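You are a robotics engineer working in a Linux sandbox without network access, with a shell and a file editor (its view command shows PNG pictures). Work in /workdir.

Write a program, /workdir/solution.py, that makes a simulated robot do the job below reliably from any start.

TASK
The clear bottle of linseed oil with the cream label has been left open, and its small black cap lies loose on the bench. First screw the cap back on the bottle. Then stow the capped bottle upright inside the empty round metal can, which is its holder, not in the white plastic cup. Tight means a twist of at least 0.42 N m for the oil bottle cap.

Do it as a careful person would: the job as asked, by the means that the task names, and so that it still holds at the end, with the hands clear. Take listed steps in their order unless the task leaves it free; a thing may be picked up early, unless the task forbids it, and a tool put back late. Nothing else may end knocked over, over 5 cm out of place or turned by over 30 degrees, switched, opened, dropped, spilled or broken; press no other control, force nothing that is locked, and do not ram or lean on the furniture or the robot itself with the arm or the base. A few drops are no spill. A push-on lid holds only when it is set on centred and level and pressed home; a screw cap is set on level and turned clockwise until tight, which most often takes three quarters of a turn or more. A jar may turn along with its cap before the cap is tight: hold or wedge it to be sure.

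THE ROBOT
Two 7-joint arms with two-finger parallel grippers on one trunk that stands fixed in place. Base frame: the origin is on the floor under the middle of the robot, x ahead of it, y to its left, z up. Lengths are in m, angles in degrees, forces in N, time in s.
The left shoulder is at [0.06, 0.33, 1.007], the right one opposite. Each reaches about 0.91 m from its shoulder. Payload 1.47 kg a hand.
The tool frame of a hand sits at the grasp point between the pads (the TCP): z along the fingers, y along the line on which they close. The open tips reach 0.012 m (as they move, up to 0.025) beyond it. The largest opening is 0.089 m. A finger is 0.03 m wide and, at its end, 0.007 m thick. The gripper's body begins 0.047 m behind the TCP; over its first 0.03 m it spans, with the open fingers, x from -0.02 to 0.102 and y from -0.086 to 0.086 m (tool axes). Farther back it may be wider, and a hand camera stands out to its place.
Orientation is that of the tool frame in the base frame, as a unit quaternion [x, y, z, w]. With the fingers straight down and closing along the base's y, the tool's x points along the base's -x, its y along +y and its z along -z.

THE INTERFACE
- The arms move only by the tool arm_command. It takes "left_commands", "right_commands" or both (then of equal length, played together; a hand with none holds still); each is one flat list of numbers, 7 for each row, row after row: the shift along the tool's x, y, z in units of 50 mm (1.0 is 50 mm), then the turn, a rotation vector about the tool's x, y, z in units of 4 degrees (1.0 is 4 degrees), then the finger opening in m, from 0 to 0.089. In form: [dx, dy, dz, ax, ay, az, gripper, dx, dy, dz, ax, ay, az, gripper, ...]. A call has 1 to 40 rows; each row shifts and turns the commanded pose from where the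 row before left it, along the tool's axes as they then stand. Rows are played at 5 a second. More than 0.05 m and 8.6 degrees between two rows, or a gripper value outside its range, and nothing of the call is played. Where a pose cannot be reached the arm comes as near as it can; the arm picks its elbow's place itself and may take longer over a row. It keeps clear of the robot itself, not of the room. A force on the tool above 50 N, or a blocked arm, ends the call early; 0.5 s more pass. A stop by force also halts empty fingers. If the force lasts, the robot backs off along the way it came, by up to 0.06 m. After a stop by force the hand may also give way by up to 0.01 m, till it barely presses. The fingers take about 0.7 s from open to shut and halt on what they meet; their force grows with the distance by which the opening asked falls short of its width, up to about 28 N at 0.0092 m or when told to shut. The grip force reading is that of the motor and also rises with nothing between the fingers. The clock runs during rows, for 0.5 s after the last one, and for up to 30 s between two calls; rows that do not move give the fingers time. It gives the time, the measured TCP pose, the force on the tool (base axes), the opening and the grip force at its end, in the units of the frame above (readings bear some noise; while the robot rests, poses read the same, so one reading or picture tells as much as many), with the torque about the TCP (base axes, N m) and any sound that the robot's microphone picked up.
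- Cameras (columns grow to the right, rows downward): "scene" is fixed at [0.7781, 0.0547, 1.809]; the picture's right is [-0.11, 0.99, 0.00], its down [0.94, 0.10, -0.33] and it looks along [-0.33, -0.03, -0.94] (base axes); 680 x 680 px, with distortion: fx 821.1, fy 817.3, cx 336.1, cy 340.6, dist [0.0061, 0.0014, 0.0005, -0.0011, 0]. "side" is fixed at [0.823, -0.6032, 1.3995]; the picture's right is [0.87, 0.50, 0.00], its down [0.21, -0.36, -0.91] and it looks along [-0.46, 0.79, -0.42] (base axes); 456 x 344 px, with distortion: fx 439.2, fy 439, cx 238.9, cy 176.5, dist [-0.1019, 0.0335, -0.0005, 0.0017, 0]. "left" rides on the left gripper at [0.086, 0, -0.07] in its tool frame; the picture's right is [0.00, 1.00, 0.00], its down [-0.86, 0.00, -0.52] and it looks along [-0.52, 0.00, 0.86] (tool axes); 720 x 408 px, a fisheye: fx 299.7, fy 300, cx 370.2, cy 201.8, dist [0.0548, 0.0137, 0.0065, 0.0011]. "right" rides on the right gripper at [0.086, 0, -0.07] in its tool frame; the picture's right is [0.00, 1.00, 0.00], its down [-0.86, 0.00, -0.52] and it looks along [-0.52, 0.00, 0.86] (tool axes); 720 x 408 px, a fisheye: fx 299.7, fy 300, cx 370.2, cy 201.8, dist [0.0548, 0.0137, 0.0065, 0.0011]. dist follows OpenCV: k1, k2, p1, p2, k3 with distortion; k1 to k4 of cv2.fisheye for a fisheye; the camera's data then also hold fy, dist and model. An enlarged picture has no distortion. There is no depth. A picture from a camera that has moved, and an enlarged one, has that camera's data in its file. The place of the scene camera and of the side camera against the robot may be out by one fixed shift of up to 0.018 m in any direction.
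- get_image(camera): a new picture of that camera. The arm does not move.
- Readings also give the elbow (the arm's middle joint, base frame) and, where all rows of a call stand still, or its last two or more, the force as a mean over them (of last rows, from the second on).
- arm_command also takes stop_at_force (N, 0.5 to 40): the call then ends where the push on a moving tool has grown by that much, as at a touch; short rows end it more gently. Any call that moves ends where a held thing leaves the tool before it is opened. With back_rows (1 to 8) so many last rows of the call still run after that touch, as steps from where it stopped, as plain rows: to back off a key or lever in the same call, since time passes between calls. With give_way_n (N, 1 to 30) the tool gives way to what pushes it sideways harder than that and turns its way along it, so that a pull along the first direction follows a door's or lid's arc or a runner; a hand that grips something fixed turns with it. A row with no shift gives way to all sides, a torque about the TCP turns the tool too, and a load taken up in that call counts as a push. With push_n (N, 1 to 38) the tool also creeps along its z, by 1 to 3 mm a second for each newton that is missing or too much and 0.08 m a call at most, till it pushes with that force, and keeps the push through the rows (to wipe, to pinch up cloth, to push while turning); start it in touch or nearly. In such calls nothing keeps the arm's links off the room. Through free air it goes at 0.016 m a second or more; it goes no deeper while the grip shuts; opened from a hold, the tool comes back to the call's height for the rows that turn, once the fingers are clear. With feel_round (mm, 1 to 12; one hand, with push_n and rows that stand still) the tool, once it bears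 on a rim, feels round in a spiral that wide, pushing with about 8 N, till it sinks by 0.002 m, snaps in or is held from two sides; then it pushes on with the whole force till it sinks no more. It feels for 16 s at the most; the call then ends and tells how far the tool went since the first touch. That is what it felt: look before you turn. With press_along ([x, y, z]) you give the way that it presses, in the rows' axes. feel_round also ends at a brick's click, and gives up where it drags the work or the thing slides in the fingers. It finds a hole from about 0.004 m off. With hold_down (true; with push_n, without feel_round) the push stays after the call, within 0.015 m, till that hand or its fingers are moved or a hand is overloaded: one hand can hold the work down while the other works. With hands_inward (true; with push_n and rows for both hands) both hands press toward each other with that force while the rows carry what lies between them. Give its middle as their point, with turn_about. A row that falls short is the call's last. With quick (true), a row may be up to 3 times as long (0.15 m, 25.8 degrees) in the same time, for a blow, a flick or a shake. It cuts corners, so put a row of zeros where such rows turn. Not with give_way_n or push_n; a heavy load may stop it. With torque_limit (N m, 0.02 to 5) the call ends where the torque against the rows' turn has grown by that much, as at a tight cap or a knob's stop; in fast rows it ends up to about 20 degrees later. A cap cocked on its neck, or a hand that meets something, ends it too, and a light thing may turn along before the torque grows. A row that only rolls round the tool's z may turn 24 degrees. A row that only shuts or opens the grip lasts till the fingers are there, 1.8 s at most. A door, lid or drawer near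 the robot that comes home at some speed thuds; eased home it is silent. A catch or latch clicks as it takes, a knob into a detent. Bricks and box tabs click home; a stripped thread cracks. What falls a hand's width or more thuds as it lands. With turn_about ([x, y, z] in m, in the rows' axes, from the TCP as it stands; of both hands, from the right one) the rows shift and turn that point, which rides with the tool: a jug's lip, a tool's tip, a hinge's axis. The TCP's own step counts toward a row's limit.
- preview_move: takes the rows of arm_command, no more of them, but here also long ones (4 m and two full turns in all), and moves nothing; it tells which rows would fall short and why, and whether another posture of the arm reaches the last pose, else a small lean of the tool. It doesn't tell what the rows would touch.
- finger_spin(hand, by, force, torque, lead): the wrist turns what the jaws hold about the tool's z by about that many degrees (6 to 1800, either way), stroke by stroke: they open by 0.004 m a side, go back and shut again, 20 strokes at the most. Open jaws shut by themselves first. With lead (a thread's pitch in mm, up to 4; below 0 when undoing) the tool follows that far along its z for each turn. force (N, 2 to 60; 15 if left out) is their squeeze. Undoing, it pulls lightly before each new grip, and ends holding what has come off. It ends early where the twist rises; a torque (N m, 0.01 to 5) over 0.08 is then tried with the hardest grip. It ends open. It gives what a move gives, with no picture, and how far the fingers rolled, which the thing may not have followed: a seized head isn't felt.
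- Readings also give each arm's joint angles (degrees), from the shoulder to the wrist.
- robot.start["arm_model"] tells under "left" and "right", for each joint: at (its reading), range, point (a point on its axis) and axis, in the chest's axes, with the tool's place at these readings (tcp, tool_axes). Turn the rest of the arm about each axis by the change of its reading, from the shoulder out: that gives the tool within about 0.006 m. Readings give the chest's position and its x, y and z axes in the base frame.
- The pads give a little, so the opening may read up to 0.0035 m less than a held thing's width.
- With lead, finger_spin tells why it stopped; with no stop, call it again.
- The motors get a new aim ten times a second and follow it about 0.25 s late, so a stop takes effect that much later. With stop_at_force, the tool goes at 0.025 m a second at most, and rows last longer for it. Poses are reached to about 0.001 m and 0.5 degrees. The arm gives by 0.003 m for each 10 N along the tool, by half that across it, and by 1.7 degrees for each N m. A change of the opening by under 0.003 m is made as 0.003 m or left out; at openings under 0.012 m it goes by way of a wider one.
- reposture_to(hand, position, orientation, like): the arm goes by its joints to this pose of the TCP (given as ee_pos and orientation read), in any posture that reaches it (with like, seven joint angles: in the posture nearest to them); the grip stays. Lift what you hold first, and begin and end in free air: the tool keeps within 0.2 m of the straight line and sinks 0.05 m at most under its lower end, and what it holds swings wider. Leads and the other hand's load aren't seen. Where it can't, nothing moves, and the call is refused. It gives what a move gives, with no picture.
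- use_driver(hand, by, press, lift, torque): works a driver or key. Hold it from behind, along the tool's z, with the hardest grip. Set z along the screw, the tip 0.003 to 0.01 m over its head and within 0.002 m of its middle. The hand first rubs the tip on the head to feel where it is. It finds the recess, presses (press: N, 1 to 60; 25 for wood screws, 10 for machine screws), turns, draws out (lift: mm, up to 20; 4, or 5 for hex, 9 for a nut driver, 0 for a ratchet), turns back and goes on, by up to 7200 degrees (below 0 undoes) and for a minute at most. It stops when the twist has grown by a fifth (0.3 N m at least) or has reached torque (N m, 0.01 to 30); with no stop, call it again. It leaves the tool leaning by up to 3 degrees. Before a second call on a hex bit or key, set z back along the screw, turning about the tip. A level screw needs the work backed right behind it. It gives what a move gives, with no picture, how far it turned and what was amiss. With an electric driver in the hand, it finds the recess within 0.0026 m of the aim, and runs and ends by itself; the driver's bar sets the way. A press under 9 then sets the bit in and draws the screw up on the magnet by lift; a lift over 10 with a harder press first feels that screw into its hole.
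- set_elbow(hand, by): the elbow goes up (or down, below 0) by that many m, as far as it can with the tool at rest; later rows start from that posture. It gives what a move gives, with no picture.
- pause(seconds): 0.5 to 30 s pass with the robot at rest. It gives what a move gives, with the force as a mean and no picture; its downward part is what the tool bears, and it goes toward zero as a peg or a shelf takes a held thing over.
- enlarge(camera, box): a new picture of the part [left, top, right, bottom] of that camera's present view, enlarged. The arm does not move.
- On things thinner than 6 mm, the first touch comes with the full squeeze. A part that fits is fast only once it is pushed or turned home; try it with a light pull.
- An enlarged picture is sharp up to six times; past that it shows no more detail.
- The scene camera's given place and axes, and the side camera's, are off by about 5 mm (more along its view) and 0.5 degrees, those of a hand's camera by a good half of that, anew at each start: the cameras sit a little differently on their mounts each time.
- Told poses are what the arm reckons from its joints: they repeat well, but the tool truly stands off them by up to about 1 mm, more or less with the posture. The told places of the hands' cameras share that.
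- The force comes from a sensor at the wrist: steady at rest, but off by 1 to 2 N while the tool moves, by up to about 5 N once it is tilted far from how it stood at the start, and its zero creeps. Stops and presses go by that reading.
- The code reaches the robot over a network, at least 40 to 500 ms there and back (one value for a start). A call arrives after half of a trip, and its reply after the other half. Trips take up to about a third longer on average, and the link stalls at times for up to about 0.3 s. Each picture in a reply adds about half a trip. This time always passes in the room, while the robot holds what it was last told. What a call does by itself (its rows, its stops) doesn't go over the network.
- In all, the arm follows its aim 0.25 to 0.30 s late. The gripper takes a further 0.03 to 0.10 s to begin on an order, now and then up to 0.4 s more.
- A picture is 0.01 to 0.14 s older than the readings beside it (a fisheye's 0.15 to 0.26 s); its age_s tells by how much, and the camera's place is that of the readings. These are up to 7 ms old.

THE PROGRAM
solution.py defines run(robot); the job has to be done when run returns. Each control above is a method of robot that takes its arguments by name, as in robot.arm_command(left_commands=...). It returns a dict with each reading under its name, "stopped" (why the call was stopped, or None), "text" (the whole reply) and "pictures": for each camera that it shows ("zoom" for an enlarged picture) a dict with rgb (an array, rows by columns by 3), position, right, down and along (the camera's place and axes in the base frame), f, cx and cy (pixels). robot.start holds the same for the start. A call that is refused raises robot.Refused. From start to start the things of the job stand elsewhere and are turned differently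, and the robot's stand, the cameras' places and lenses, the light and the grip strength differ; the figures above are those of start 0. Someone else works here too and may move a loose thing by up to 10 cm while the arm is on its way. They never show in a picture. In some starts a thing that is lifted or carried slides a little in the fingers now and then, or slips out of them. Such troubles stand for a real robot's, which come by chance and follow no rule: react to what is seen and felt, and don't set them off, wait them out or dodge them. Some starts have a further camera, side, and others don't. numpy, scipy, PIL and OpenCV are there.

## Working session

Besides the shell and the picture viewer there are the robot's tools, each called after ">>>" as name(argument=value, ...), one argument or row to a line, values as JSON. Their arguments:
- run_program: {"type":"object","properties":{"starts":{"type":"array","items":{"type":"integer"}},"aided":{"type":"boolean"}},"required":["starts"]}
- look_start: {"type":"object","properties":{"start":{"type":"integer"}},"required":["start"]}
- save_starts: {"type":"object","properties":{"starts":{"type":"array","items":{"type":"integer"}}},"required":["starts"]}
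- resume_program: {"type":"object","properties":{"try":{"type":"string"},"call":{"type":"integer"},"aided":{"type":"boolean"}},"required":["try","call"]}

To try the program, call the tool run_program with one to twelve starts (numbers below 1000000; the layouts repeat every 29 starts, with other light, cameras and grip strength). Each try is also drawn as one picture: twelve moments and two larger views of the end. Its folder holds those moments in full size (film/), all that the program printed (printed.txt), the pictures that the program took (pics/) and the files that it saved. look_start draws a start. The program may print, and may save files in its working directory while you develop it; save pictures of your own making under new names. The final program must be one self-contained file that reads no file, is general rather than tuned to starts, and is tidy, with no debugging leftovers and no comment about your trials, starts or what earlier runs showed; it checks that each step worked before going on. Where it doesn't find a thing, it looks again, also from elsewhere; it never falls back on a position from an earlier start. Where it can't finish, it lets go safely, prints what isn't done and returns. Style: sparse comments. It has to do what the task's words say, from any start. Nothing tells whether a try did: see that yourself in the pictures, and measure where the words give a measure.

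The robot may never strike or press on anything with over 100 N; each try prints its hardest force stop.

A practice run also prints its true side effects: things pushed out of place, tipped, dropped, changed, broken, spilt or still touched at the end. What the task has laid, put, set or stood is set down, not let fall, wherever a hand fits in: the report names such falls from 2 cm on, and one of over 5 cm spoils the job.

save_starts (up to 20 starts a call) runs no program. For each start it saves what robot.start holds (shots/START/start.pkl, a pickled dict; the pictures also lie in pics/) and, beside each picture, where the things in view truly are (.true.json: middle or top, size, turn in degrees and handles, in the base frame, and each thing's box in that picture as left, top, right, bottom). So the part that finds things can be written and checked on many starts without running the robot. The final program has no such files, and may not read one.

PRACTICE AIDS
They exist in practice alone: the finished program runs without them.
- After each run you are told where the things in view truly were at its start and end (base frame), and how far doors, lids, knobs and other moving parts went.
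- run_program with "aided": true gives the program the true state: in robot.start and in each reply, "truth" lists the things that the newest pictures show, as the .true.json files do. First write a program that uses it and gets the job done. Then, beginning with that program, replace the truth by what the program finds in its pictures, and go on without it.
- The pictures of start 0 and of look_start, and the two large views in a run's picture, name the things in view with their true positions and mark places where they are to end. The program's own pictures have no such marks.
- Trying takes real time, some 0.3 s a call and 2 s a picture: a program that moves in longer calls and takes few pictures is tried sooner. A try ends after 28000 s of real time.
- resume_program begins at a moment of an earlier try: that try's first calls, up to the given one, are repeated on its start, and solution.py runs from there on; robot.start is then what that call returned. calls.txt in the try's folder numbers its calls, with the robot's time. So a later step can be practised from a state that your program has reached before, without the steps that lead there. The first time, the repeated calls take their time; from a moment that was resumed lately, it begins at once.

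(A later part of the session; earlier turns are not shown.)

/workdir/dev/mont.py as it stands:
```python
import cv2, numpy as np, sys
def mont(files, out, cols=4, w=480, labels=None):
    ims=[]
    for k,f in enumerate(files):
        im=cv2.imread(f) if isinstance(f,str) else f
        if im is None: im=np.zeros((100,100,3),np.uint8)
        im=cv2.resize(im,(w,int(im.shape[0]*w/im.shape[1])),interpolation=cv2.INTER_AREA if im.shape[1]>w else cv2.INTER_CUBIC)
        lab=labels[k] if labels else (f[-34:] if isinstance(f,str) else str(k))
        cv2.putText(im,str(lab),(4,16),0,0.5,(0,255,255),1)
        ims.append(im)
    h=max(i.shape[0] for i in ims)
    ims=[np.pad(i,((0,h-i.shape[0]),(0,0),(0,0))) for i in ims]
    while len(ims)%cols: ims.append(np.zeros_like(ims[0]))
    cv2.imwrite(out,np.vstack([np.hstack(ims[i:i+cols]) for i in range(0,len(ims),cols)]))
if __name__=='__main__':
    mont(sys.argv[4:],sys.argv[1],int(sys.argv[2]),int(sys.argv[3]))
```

View /tmp/m1.png

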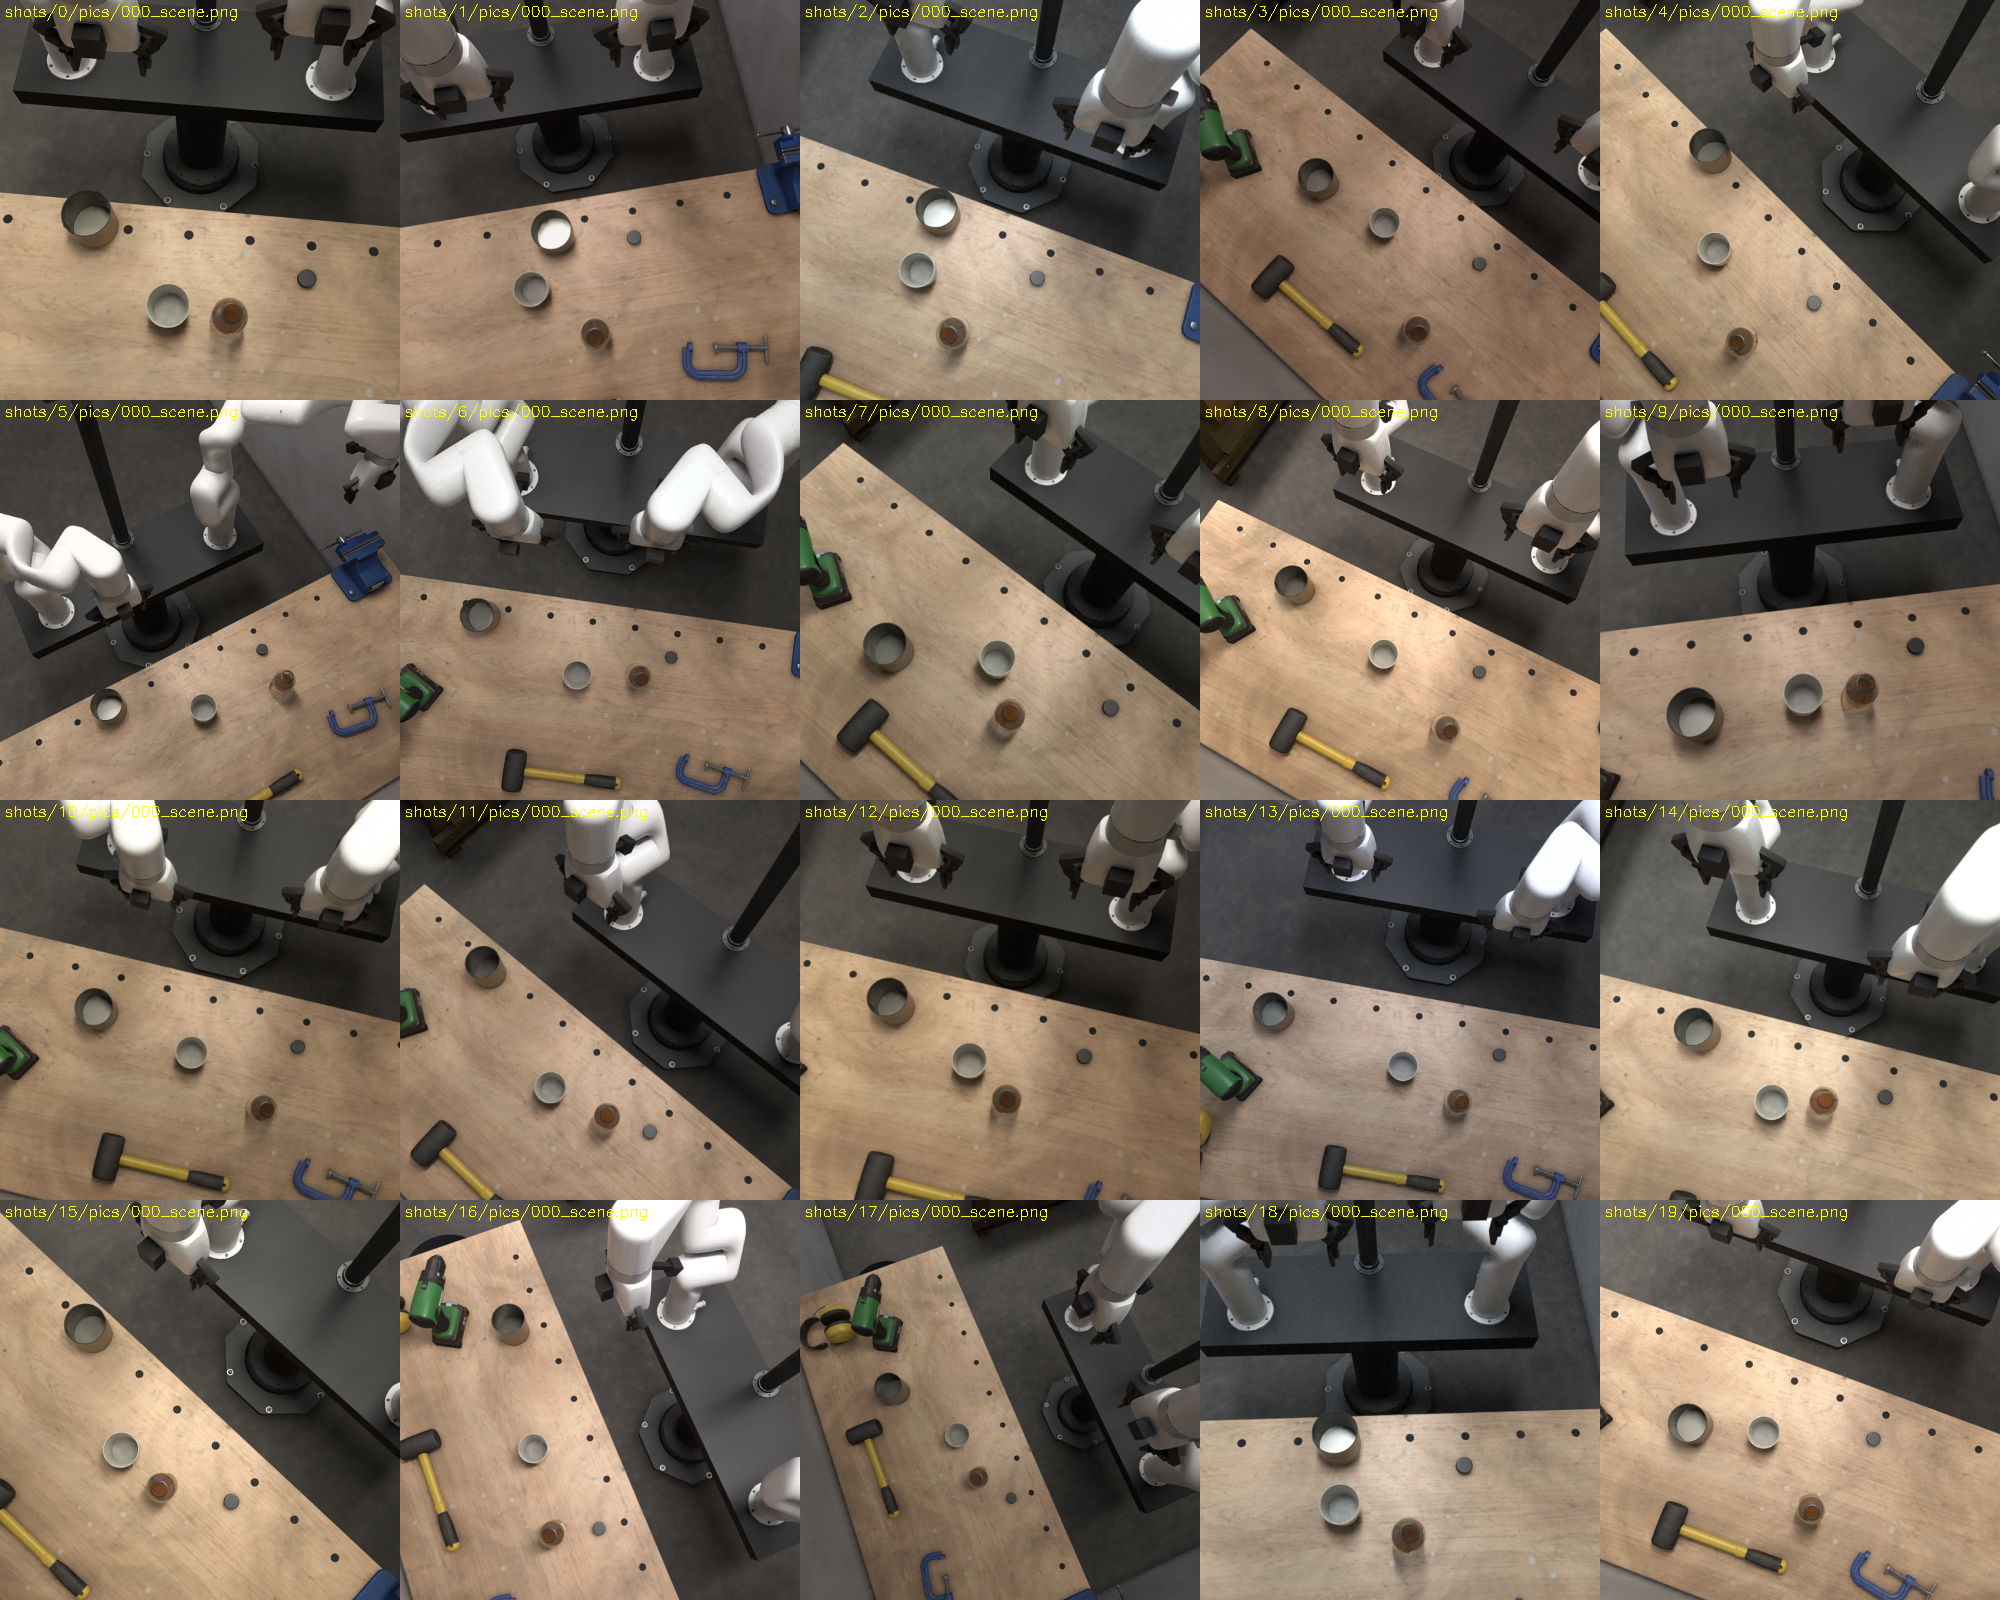

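View /tmp/m2.png

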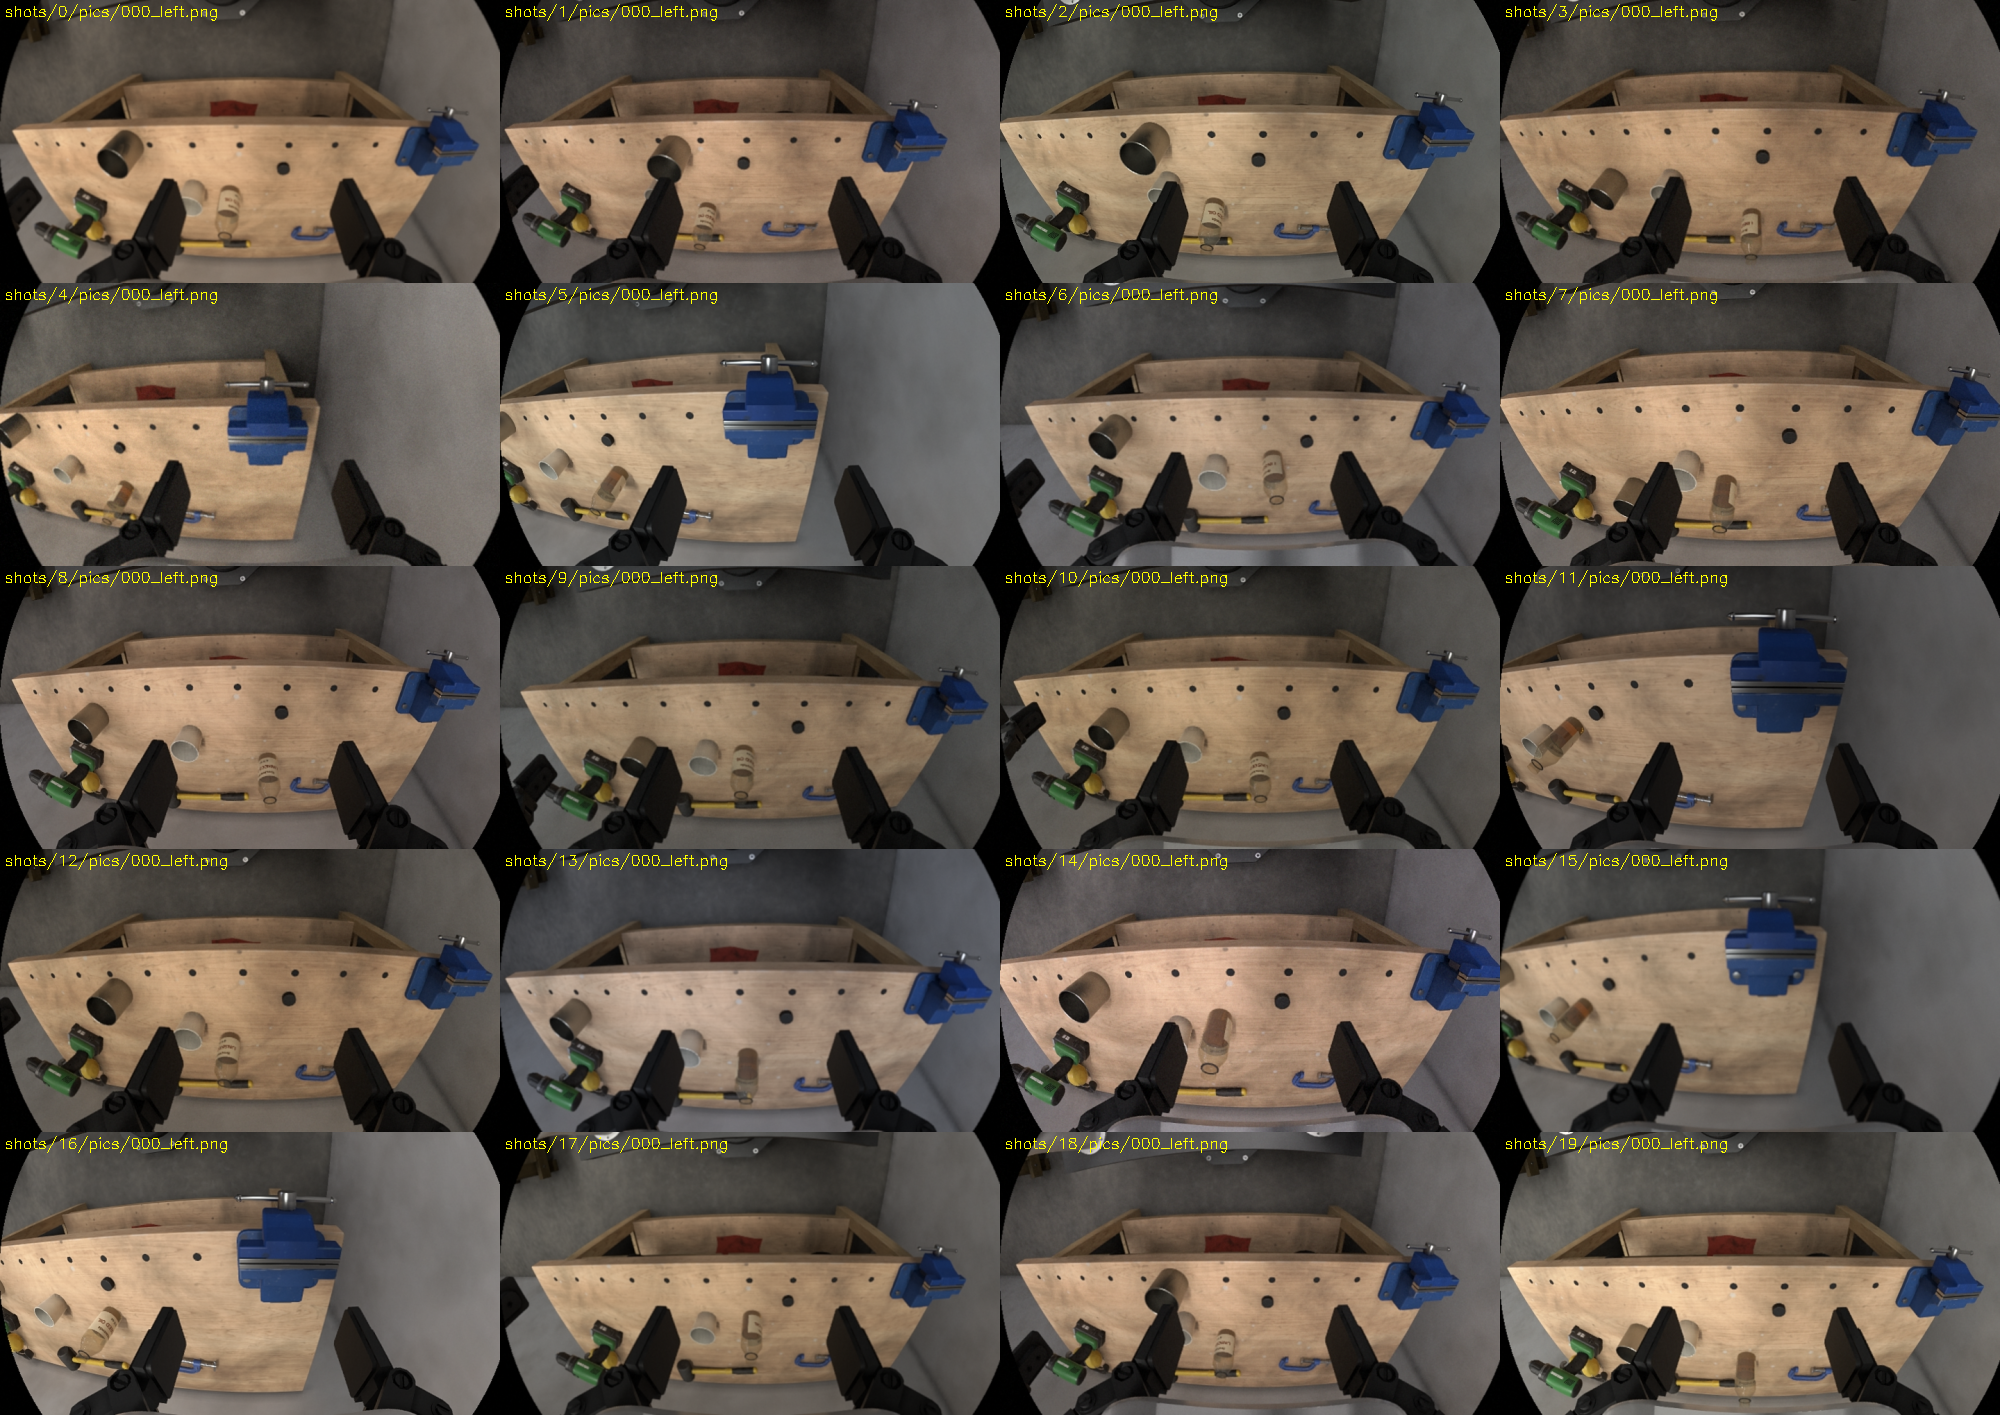

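```bash
cd /workdir; cat > dev/base.py <<'E'
import numpy as np, cv2, pickle
from scipy.spatial.transform import Rotation as Rot

def project(p, P):
    d = np.asarray(P, float) - p['position']
    x, y, z = d @ p['right'], d @ p['down'], d @ p['along']
    k = p.get('dist')
    if p.get('model') == 'fisheye':
        r = np.hypot(x, y) + 1e-12
        t = np.arctan2(r, z); t2 = t * t
        s = t * (1 + t2 * (k[0] + t2 * (k[1] + t2 * (k[2] + t2 * k[3])))) / r
        a, b = x * s, y * s
    else:
        a, b = x / z, y / z
        if k is not None:
            r2 = a * a + b * b
            g = 1 + r2 * (k[0] + r2 * (k[1] + r2 * k[4]))
            a, b = a * g + 2 * k[2] * a * b + k[3] * (r2 + 2 * a * a), b * g + k[2] * (r2 + 2 * b * b) + 2 * k[3] * a * b
    return np.stack([p['cx'] + p['f'] * a, p['cy'] + p.get('fy', p['f']) * b], -1)

def side_R(yaw, pitch):
    y, p = np.radians(yaw), np.radians(pitch)
    z = np.array([np.cos(y) * np.cos(p), np.sin(y) * np.cos(p), -np.sin(p)])
    x = np.array([np.cos(y) * np.sin(p), np.sin(y) * np.sin(p), np.cos(p)])
    return Rot.from_matrix(np.stack([x, np.cross(z, x), z], 1))

def down_R(yaw):
    return side_R(yaw, 90)

class Bot:
    def __init__(s, robot):
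        s.r = robot; s.last = robot.start; s.grip = {h: 0.089 for h in ('left', 'right')}
    def pose(s, h):
        return np.array(s.last[h + '_ee_pos']), Rot.from_quat(s.last[h + '_orientation'])
    def call(s, name, **kw):
        o = getattr(s.r, name)(**kw)
        if 'left_ee_pos' in o: s.last = o
        return o
    def rows(s, h, p1, R1, g, step=0.04, turn=8):
        p0, R0 = s.pose(h)
        rv = (R0.inv() * R1).as_rotvec()
        n = max(1, int(np.ceil(max(np.linalg.norm(p1 - p0) / step, np.degrees(np.linalg.norm(rv)) / turn))))
        out = []
        for i in range(n):
            R = R0 * Rot.from_rotvec(rv * i / n)
            out += list(R.inv().apply((p1 - p0) / n) / 0.05) + list(np.degrees(rv) / n / 4) + [g]
        return [float(v) for v in out]
    def move(s, h, p=None, R=None, g=None, step=0.04, turn=8, **kw):
        p0, R0 = s.pose(h)
        p = p0 if p is None else np.array(p, float)
        R = R0 if R is None else R
        if g is not None: s.grip[h] = g
        o = s.call('arm_command', **{h + '_commands': s.rows(h, p, R, s.grip[h], step, turn)}, **kw)
        q, Q = s.pose(h)
        print('move', h, p.round(4), 'err', ((q - p) * 1000).round(1), round(np.degrees((Q.inv() * R).magnitude()), 2), o['stopped'], 'F', o[h + '_ft_force'], 'M', o[h + '_moment'], 'w', o[h + '_gripper_width'], o[h + '_grasp_force'], o[h + '_joint angles'], 't', o['t'])
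        return o
    def zoom(s, cam, pic, P, half):
        u, v = project(pic, P)
        return s.call('enlarge', camera=cam, box=[int(u - half), int(v - half), int(u + half), int(v + half)])
E
cat dev/base.py > solution.py; cat >> solution.py <<'E'

def run(robot):
    b = Bot(robot)
    pics = robot.start['pictures']
    print(robot.start.get('truth'))
    o = b.zoom('side', pics['side'], [0.692, 0.105, 0.964], 55)
    print(o['text'], {k: (v if k != 'rgb' else v.shape) for k, v in o['pictures']['zoom'].items()}, list(o))
    o = b.zoom('side', pics['side'], [0.6, 0.25, 0.888], 30)
    o = b.zoom('scene', pics['scene'], [0.692, 0.105, 0.964], 60)
    o = b.zoom('scene', pics['scene'], [0.532, -0.164, 0.925], 60)
    R = side_R(35, 15)
    p = np.array([0.692, 0.105, 0.99]) - R.apply([0, 0, 0.16]) + [0, 0, 0.03]
    o = b.call('preview_move', right_commands=b.rows('right', p, R, 0.089))
    print(o['text'], list(o))
    o = b.call('reposture_to', hand='right', position=p.tolist(), orientation=R.as_quat().tolist())
    print(o['text'], list(o))
    for c in ('scene', 'side', 'right', 'left'):
        o = b.call('get_image', camera=c)
    print(o['text'], list(o))
    o = b.move('left', [0.55, 0.25, 1.0])
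    print(o['text'], list(o), list(o['pictures']))
E
```

```text
(no output)
```

>>> run_program(
  starts=[0],
  aided=true,
)

```text
start 0: the program ran to its end; ended at 7 s after 11 calls; force stops 0; side effects: none; picture: runs/002_start0/film.png
truly, at the start (base frame, m): linseed oil bottle middle [0.692, 0.105, 0.964], turned -152.0 degrees; quench can middle [0.532, -0.164, 0.925], turned 55.0 degrees; oil bottle cap middle [0.6, 0.25, 0.888], turned 180.0 degrees; mixing cup middle [0.68, 0.0, 0.918], turned 180.0 degrees
truly, at the end (base frame, m): linseed oil bottle middle [0.692, 0.105, 0.964], turned -152.0 degrees; quench can middle [0.532, -0.164, 0.925], turned 55.0 degrees; oil bottle cap middle [0.6, 0.25, 0.888], turned 180.0 degrees; mixing cup middle [0.68, 0.0, 0.918], turned 180.0 degrees; left side bench drawer middle [0.708, 0.372, 0.741], slid to 0.0 (shut 0.0, open 0.385); g clamp middle [0.9, 0.4, 0.893], turned -100.0 degrees; vice jaw middle [0.483, 0.67, 0.95], slid to -0.0 (shut 0.0, open 0.08); rubber mallet middle [0.96, 0.0, 0.909], turned -90.0 degrees; vice screw bar middle [0.408, 0.67, 0.926], turned to 0.0 degrees (shut 0.0, open 200.0)
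truly, parts that move: left side bench drawer slides from 0 (shut) to 385 (open) mm: 0 at the start, 0 to 0 on the way, 0 at the end; vice jaw slides from 0 (shut) to 80 (open) mm: -0 at the start, -0 to -0 on the way, -0 at the end; vice screw bar turns from 0 (shut) to 200 (open) degrees: 0 at the start, 0 to 0 on the way, 0 at the end
8, 0.1796, 1.2379]
left_orientation: [0.0, 1.0, 0.0, 0.0]
left_ft_force: [0.0, 0.5, 0.1]
left_moment: [-0.08, 0.02, 0.0]
left_gripper_width: 0.0887
left_grasp_force: 0.0
left_joint angles: [65.2, -22.9, -24.6, 90.7, -9.9, 110.0, -141.1]
left_elbow: [0.05, 0.403, 1.295]
right_ee_pos: [0.5657, 0.0162, 1.0606]
right_orientation: [0.756, 0.239, 0.581, -0.184]
right_ft_force: [0.3, 0.6, -0.3]
right_moment: [0.03, -0.01, -0.02]
right_gripper_width: 0.0887
right_grasp_force: 0.1
right_joint angles: [-30.5, 30.2, 80.5, 134.0, 26.5, -45.8, -46.1]
right_elbow: [0.2199, -0.3639, 1.2559]
chest position: [-0.0002, -0.0001, 1.0071]
chest axes: [[1.0, 0.0, 0.0001], [0.0, 1.0, 0.0], [-0.0001, 0.0, 1.0]] ['stopped', 'text', 't', 'left_ee_pos', 'left_orientation', 'left_ft_force', 'left_moment', 'left_gripper_width', 'left_grasp_force', 'left_joint angles', 'left_elbow', 'right_ee_pos', 'right_orientation', 'right_ft_force', 'right_moment', 'right_gripper_width', 'right_grasp_force', 'right_joint angles', 'right_elbow', 'chest position', 'chest axes', 'truth', 'pictures']
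taken ['stopped', 'text', 'taken', 'truth', 'pictures']
move left [0.55 0.25 1.  ] err [ 1.1  1.3 -0.1] 0.23 None F [0.5, 0.6, 0.4] M [-0.09, 0.05, -0.01] w 0.0887 0.0 [56.4, 6.5, -49.6, 106.3, 5.2, 69.7, -174.8] t 6.8
t: 6.8
left_ee_pos: [0.5511, 0.2513, 0.9999]
left_orientation: [0.0, 1.0, 0.0, -0.002]
left_ft_force: [0.5, 0.6, 0.4]
left_moment: [-0.09, 0.05, -0.01]
left_gripper_width: 0.0887
left_grasp_force: 0.0
left_joint angles: [56.4, 6.5, -49.6, 106.3, 5.2, 69.7, -174.8]
left_elbow: [0.1301, 0.2961, 1.294]
right_ee_pos: [0.5657, 0.0166, 1.0617]
right_orientation: [0.756, 0.24, 0.581, -0.184]
right_ft_force: [0.5, 0.1, -0.2]
right_moment: [0.02, 0.01, 0.05]
right_gripper_width: 0.0887
right_grasp_force: 0.0
right_joint angles: [-30.6, 30.0, 80.6, 134.0, 26.6, -45.8, -46.0]
right_elbow: [0.2188, -0.3641, 1.2561]
left joints allow a turn about the tool's z of: [0.0, -360.0]
chest position: [0.0, -0.0001, 1.0071]
chest axes: [[1.0, 0.0, -0.0001], [0.0, 1.0, 0.0], [0.0001, 0.0, 1.0]] ['stopped', 'text', 't', 'left_ee_pos', 'left_orientation', 'left_ft_force', 'left_moment', 'left_gripper_width', 'left_grasp_force', 'left_joint angles', 'left_elbow', 'right_ee_pos', 'right_orientation', 'right_ft_force', 'right_moment', 'right_gripper_width', 'right_grasp_force', 'right_joint angles', 'right_elbow', "left joints allow a turn about the tool's z of", 'chest position', 'chest axes', 'truth', 'pictures'] []
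```

```bash
cd /workdir; ls -R runs/002_start0; cat runs/002_start0/calls.txt; head -c 2500 runs/002_start0/printed.txt
```

```text
runs/002_start0:
calls.txt
film
film.png
pics
printed.txt
solution.py

runs/002_start0/film:
00_0s.png
01_0s.png
02_0s.png
03_4s.png
04_4s.png
05_4s.png
06_4s.png
07_4s.png
08_4s.png
09_7s.png
10_7s.png
11_7s.png

runs/002_start0/pics:
000_left.json
000_left.png
000_right.json
000_right.png
000_scene.json
000_scene.png
000_side.json
000_side.png
001_zoom.json
001_zoom.png
002_zoom.json
002_zoom.png
003_zoom.json
003_zoom.png
004_zoom.json
004_zoom.png
007_scene.json
007_scene.png
008_side.json
008_side.png
009_right.json
009_right.png
010_left.json
010_left.png
1 0.1 s enlarge
2 0.2 s enlarge
3 0.2 s enlarge
4 0.3 s enlarge
5 0.4 s preview_move
6 4.1 s reposture_to
7 4.2 s get_image
8 4.2 s get_image
9 4.3 s get_image
10 4.4 s get_image
11 6.8 s arm_command
[{'name': 'linseed oil bottle', 'centre': [0.692, 0.105, 0.964], 'size': [0.06, 0.06, 0.168], 'yaw': -152.0, 'tilt': 0, 'foot_top_z': [0.88, 1.048]}, {'name': 'quench can', 'centre': [0.532, -0.164, 0.925], 'size': [0.09, 0.09, 0.09], 'yaw': 55.0, 'tilt': 0, 'foot_top_z': [0.88, 0.97]}, {'name': 'oil bottle cap', 'centre': [0.6, 0.25, 0.888], 'size': [0.034, 0.034, 0.016], 'yaw': 180.0, 'tilt': 0, 'foot_top_z': [0.88, 0.896]}, {'name': 'mixing cup', 'centre': [0.68, 0.0, 0.918], 'size': [0.076, 0.074, 0.075], 'yaw': 180.0, 'tilt': 0, 'foot_top_z': [0.88, 0.955]}]
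3.07 times; it has an f, cx and cy of its own {'position': array([ 0.823 , -0.6032,  1.3995]), 'right': array([0.8652, 0.5015, 0.    ]), 'down': array([ 0.2091, -0.3607, -0.909 ]), 'along': array([-0.4558,  0.7864, -0.4169]), 'f': 1349.5, 'cx': -181.7, 'cy': -20.0, 'age_s': 0.02, 'rgb': (347, 456, 3)} ['stopped', 'text', '3.07 times; it has an f, cx and cy of its own', 'truth', 'pictures']
every row is in reach ['stopped', 'text', 'every row is in reach', 'truth', 'pictures']
t: 4.1
left_ee_pos: [0.3478, 0.1796, 1.2379]
left_orientation: [0.0, 1.0, 0.0, 0.0]
left_ft_force: [0.0, 0.5, 0.1]
left_moment: [-0.08, 0.02, 0.0]
left_gripper_width: 0.0887
left_grasp_force: 0.0
left_joint angles: [65.2, -22.9, -24.6, 90.7, -9.9, 110.0, -141.1]
left_elbow: [0.05, 0.403, 1.295]
right_ee_pos: [0.5657, 0.0162, 1.0606]
right_orientation: [0.756, 0.239, 0.581, -0.184]
right_ft_force: [0.3, 0.6, -0.3]
right_moment: [0.03, -0.01, -0.02]
right_gripper_width: 0.0887
right_grasp_force: 0.1
right_joint angles: [-30.5, 30.2, 80.5, 134.0, 26.5, -45.8, -46.1]
right_elbow: [0.2199, -0.3639, 1.2559]
chest position: [-0.0002, -0.0001, 1.0071]
chest axes: [[1.0, 0.0, 0.0001], [0.0, 1.0, 0.0], [-0.0001, 0.0, 1.0]] ['stopped', 'text', 't', 'left_ee_pos', 'left_orientation', 'left_ft_force', 'left_moment', 'left_gripper_width', 'left_grasp_force', 'left_joint angles', 'left_elbow', 'right_ee_pos', 'right_orientation', 'right_ft_force', 'right_moment', 'right_gripper_width', 'right_grasp_force', 'right_joint angles', 'right_elbow', 'chest position', 'chest axes', 'truth', 'pictures']
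taken ['stopped', 'text', 'taken', 'truth', 'pictures']
move left [0.55 0.25 1.  ] err [ 1.1  1.3 -0.1] 0.23 None F [0.5, 0.6, 0.4] M [-0.09, 0.05, -0.01] w 0.0887 0.0 [56.4, 6.5, -49.6, 106.3, 5.2, 69.7, -174.8] t 6.8
t: 6.8
left_ee_pos: [0.5511, 0.2513, 0.9999]
left_orientation: [0.0, 1.0, 0.0, -0.002]
left_ft_force: [0.5, 0.6, 0.4]
left_moment: [-
```

View /workdir/runs/002_start0/film.png

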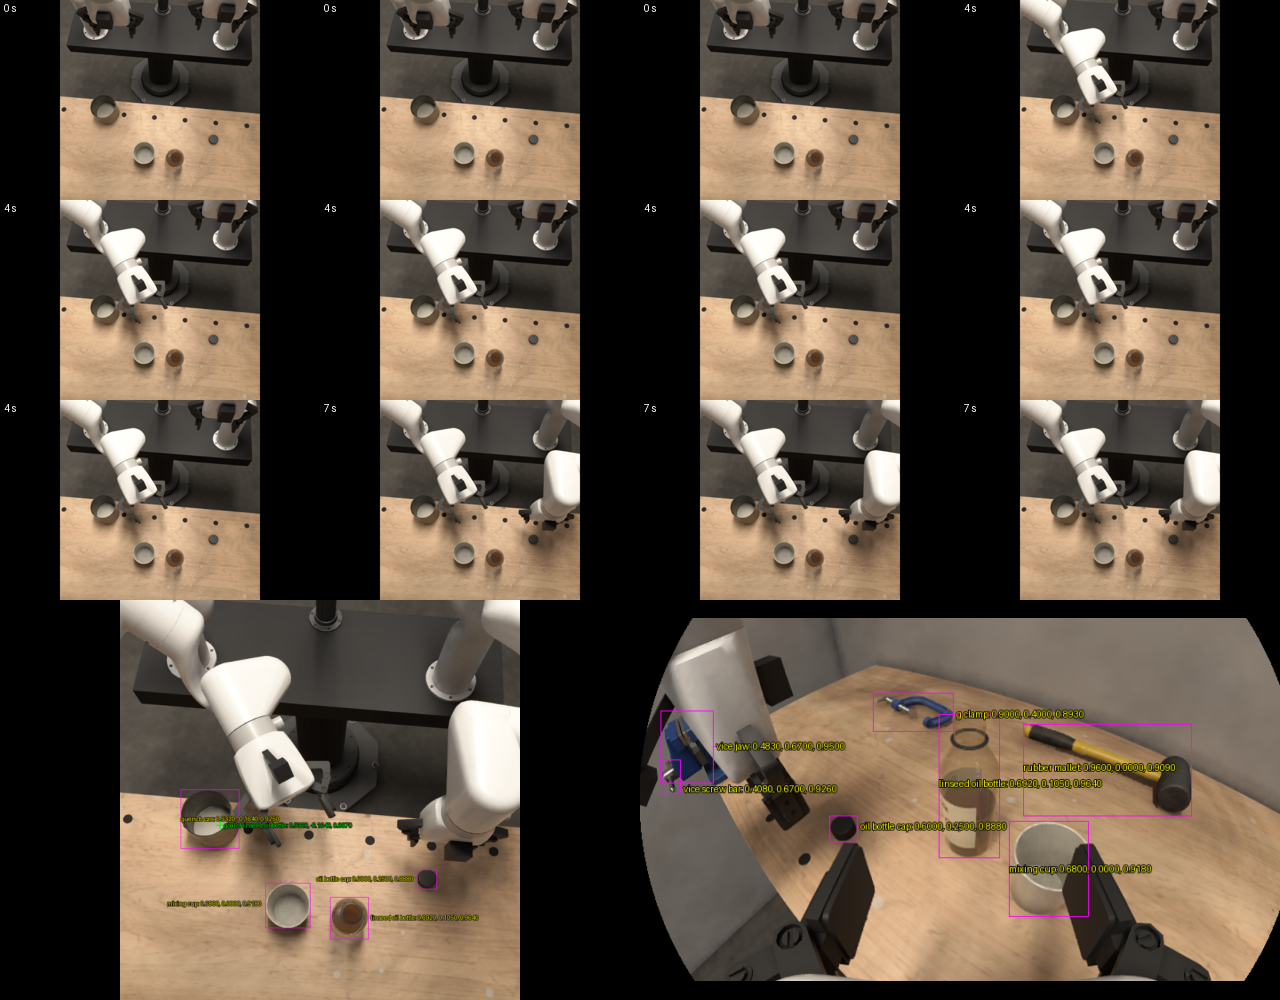

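```bash
cd /workdir; P=runs/002_start0/pics; python3 dev/mont.py /tmp/m.png 3 660 $P/001_zoom.png $P/002_zoom.png $P/008_side.png $P/003_zoom.png $P/004_zoom.png $P/007_scene.png; python3 dev/mont.py /tmp/m2.png 1 1440 $P/009_right.png; cat $P/00[1-4]_zoom.json
```

```text
{"position": [0.823, -0.6032, 1.3995], "right": [0.8652, 0.5015, 0.0], "down": [0.2091, -0.3607, -0.909], "along": [-0.4558, 0.7864, -0.4169], "f": 1349.5, "cx": -181.7, "cy": -20.0, "age_s": 0.02}{"position": [0.823, -0.6032, 1.3995], "right": [0.8652, 0.5015, 0.0], "down": [0.2091, -0.3607, -0.909], "along": [-0.4558, 0.7864, -0.4169], "f": 2500.2, "cx": -363.6, "cy": -105.7, "age_s": 0.033}{"position": [0.7781, 0.0547, 1.809], "right": [-0.1052, 0.9944, 0.0], "down": [0.9389, 0.0993, -0.3296], "along": [-0.3278, -0.0347, -0.9441], "f": 4639.3, "cx": 12.7, "cy": -796.8, "age_s": 0.05}{"position": [0.7781, 0.0547, 1.809], "right": [-0.1052, 0.9944, 0.0], "down": [0.9389, 0.0993, -0.3296], "along": [-0.3278, -0.0347, -0.9441], "f": 4636.2, "cx": 1304.9, "cy": 150.7, "age_s": 0.05}
```

View /tmp/m.png

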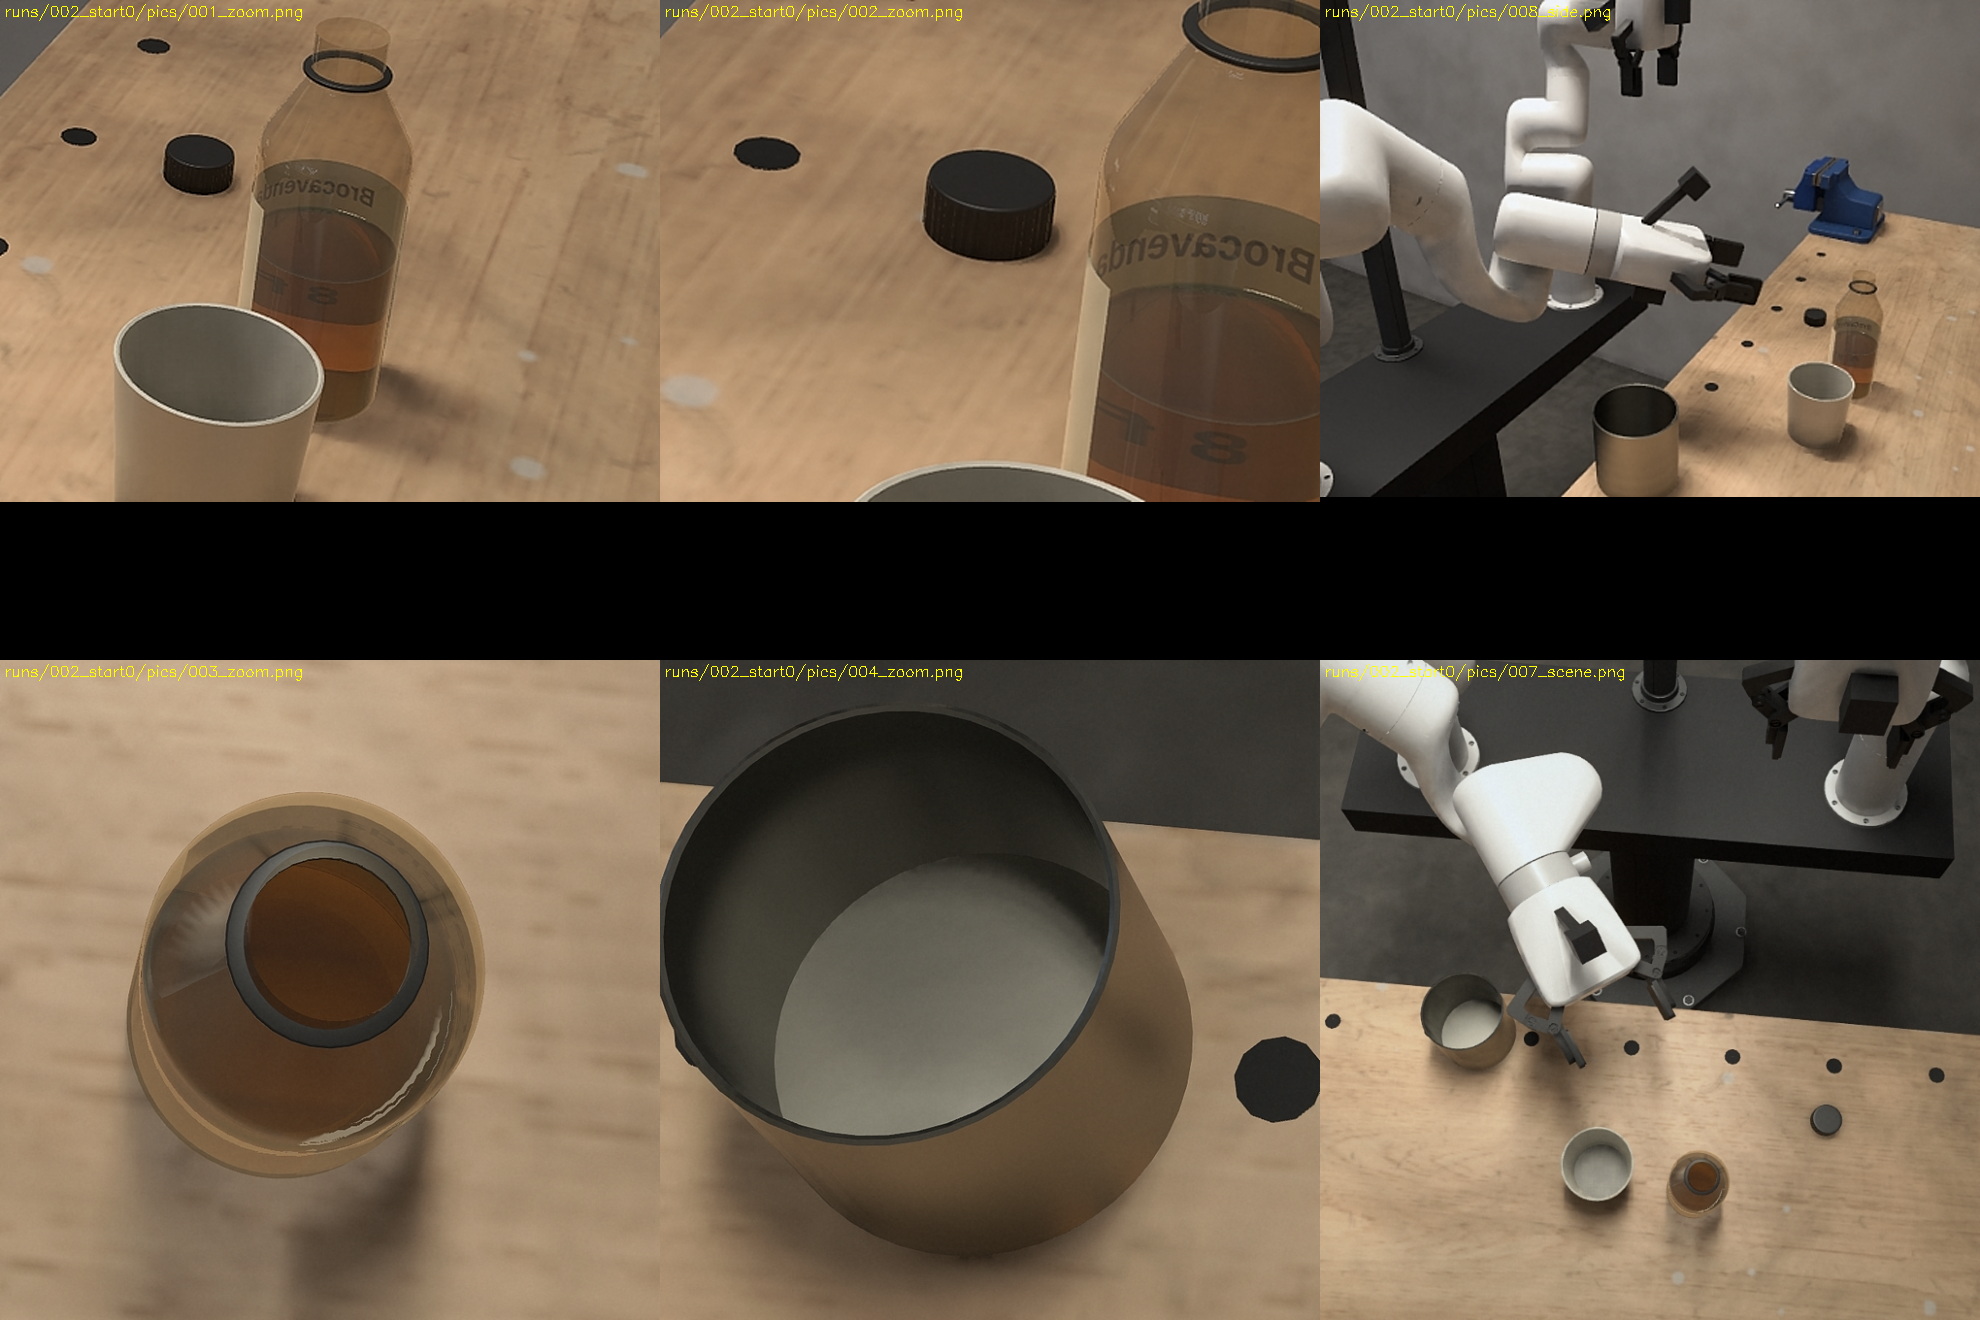

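View /tmp/m2.png

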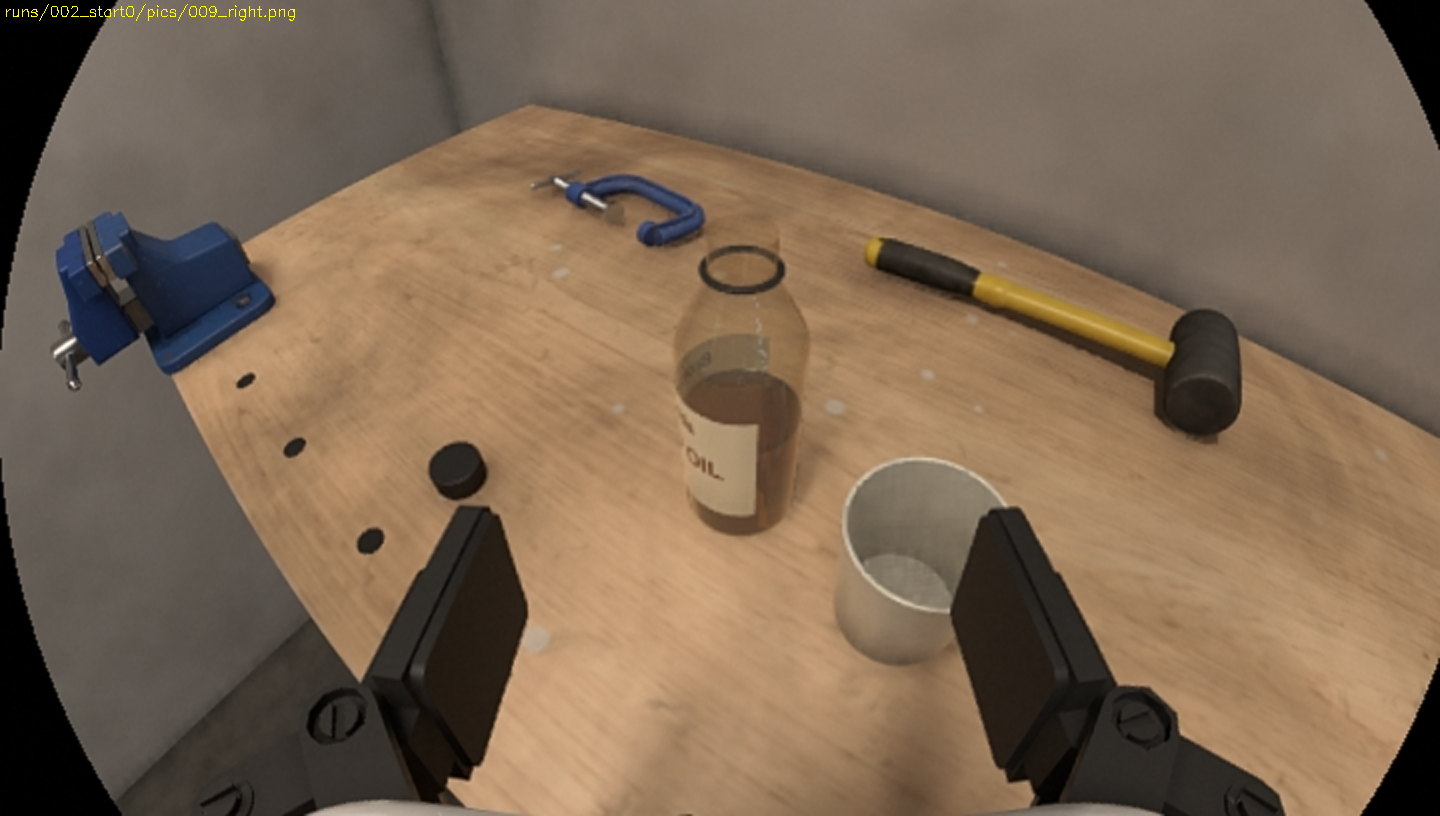

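```bash
cd /workdir; cat dev/base.py > solution.py; cat >> solution.py <<'E'

def run(robot):
    b = Bot(robot)
    R = side_R(35, 0)
    p = np.array([0.692, 0.105, 1.06]) - R.apply([0, 0, 0.12])
    o = b.call('reposture_to', hand='right', position=(p+[0,0,0.05]).tolist(), orientation=R.as_quat().tolist())
    b.move('right', p, R)
    pic = b.call('get_image', camera='right')['pictures']['right']
    b.zoom('right', pic, [0.692, 0.105, 0.98], 100)
    b.zoom('right', pic, [0.692, 0.105, 1.03], 45)
    b.move('right', [0.6, -0.2, 1.15], side_R(0, 0))
    o = b.call('reposture_to', hand='left', position=[0.45, 0.15, 1.1], orientation=side_R(-90, -25).as_quat().tolist())
    print(o['text'])
    pic = b.call('get_image', camera='left')['pictures']['left']
    b.call('enlarge', camera='left', box=[180, 90, 560, 310])
    b.call('get_image', camera='side')
    b.call('get_image', camera='scene')
    b.move('right', [0.6, -0.2, 1.15], side_R(0, 0) * Rot.from_euler('z', 90, degrees=True))
    b.call('enlarge', camera='left', box=[180, 90, 560, 310])
    for g in (0.06, 0.034, 0.0):
        o = b.move('right', g=g)
        b.call('enlarge', camera='left', box=[180, 90, 560, 310])
    print(o['text'])
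E
```

```text
(no output)
```

>>> run_program(
  starts=[0],
  aided=true,
)

```text
start 0: the program crashed; ended at 8 s after 7 calls; force stops 0; side effects: none; picture: runs/003_start0/film.png
truly, at the start (base frame, m): linseed oil bottle middle [0.692, 0.105, 0.964], turned -152.0 degrees; quench can middle [0.532, -0.164, 0.925], turned 55.0 degrees; oil bottle cap middle [0.6, 0.25, 0.888], turned 180.0 degrees; mixing cup middle [0.68, 0.0, 0.918], turned 180.0 degrees
truly, at the end (base frame, m): linseed oil bottle middle [0.692, 0.105, 0.964], turned -152.0 degrees; quench can middle [0.532, -0.164, 0.925], turned 55.0 degrees; mixing cup middle [0.68, 0.0, 0.918], turned 180.0 degrees; cordless drill middle [0.772, -0.446, 0.991], turned -120.0 degrees; right side bench drawer middle [0.708, -0.273, 0.741], slid to 0.0 (shut 0.0, open 0.385); oil bottle cap middle [0.6, 0.25, 0.888], turned 180.0 degrees; rubber mallet middle [0.96, 0.0, 0.909], turned -90.0 degrees
truly, parts that move: right side bench drawer slides from 0 (shut) to 385 (open) mm: 0 at the start, 0 to 0 on the way, 0 at the end
move right [0.5937 0.0362 1.06  ] err [-0.2  0.   0.1] 0.28 None F [0.6, 0.3, -0.6] M [0.06, -0.05, 0.02] w 0.0887 0.1 [-67.5, -42.1, 94.7, 123.4, 173.4, 41.9, -133.0] t 5.2
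move right [ 0.6  -0.2   1.15] err [-0.1  0.7  0.6] 0.38 None F [1.2, 0.3, 0.0] M [0.0, 0.01, -0.03] w 0.0887 0.1 [-66.1, -61.3, 72.1, 129.0, 162.0, 19.0, -105.6] t 7.5
Traceback (most recent call last):
  File "solution.py", line 71, in run
    o = b.call('reposture_to', hand='left', position=[0.45, 0.15, 1.1], orientation=side_R(-90, -25).as_quat().tolist())
  File "solution.py", line 36, in call
    o = getattr(s.r, name)(**kw)
Refused: it found no way there; nothing moved
```

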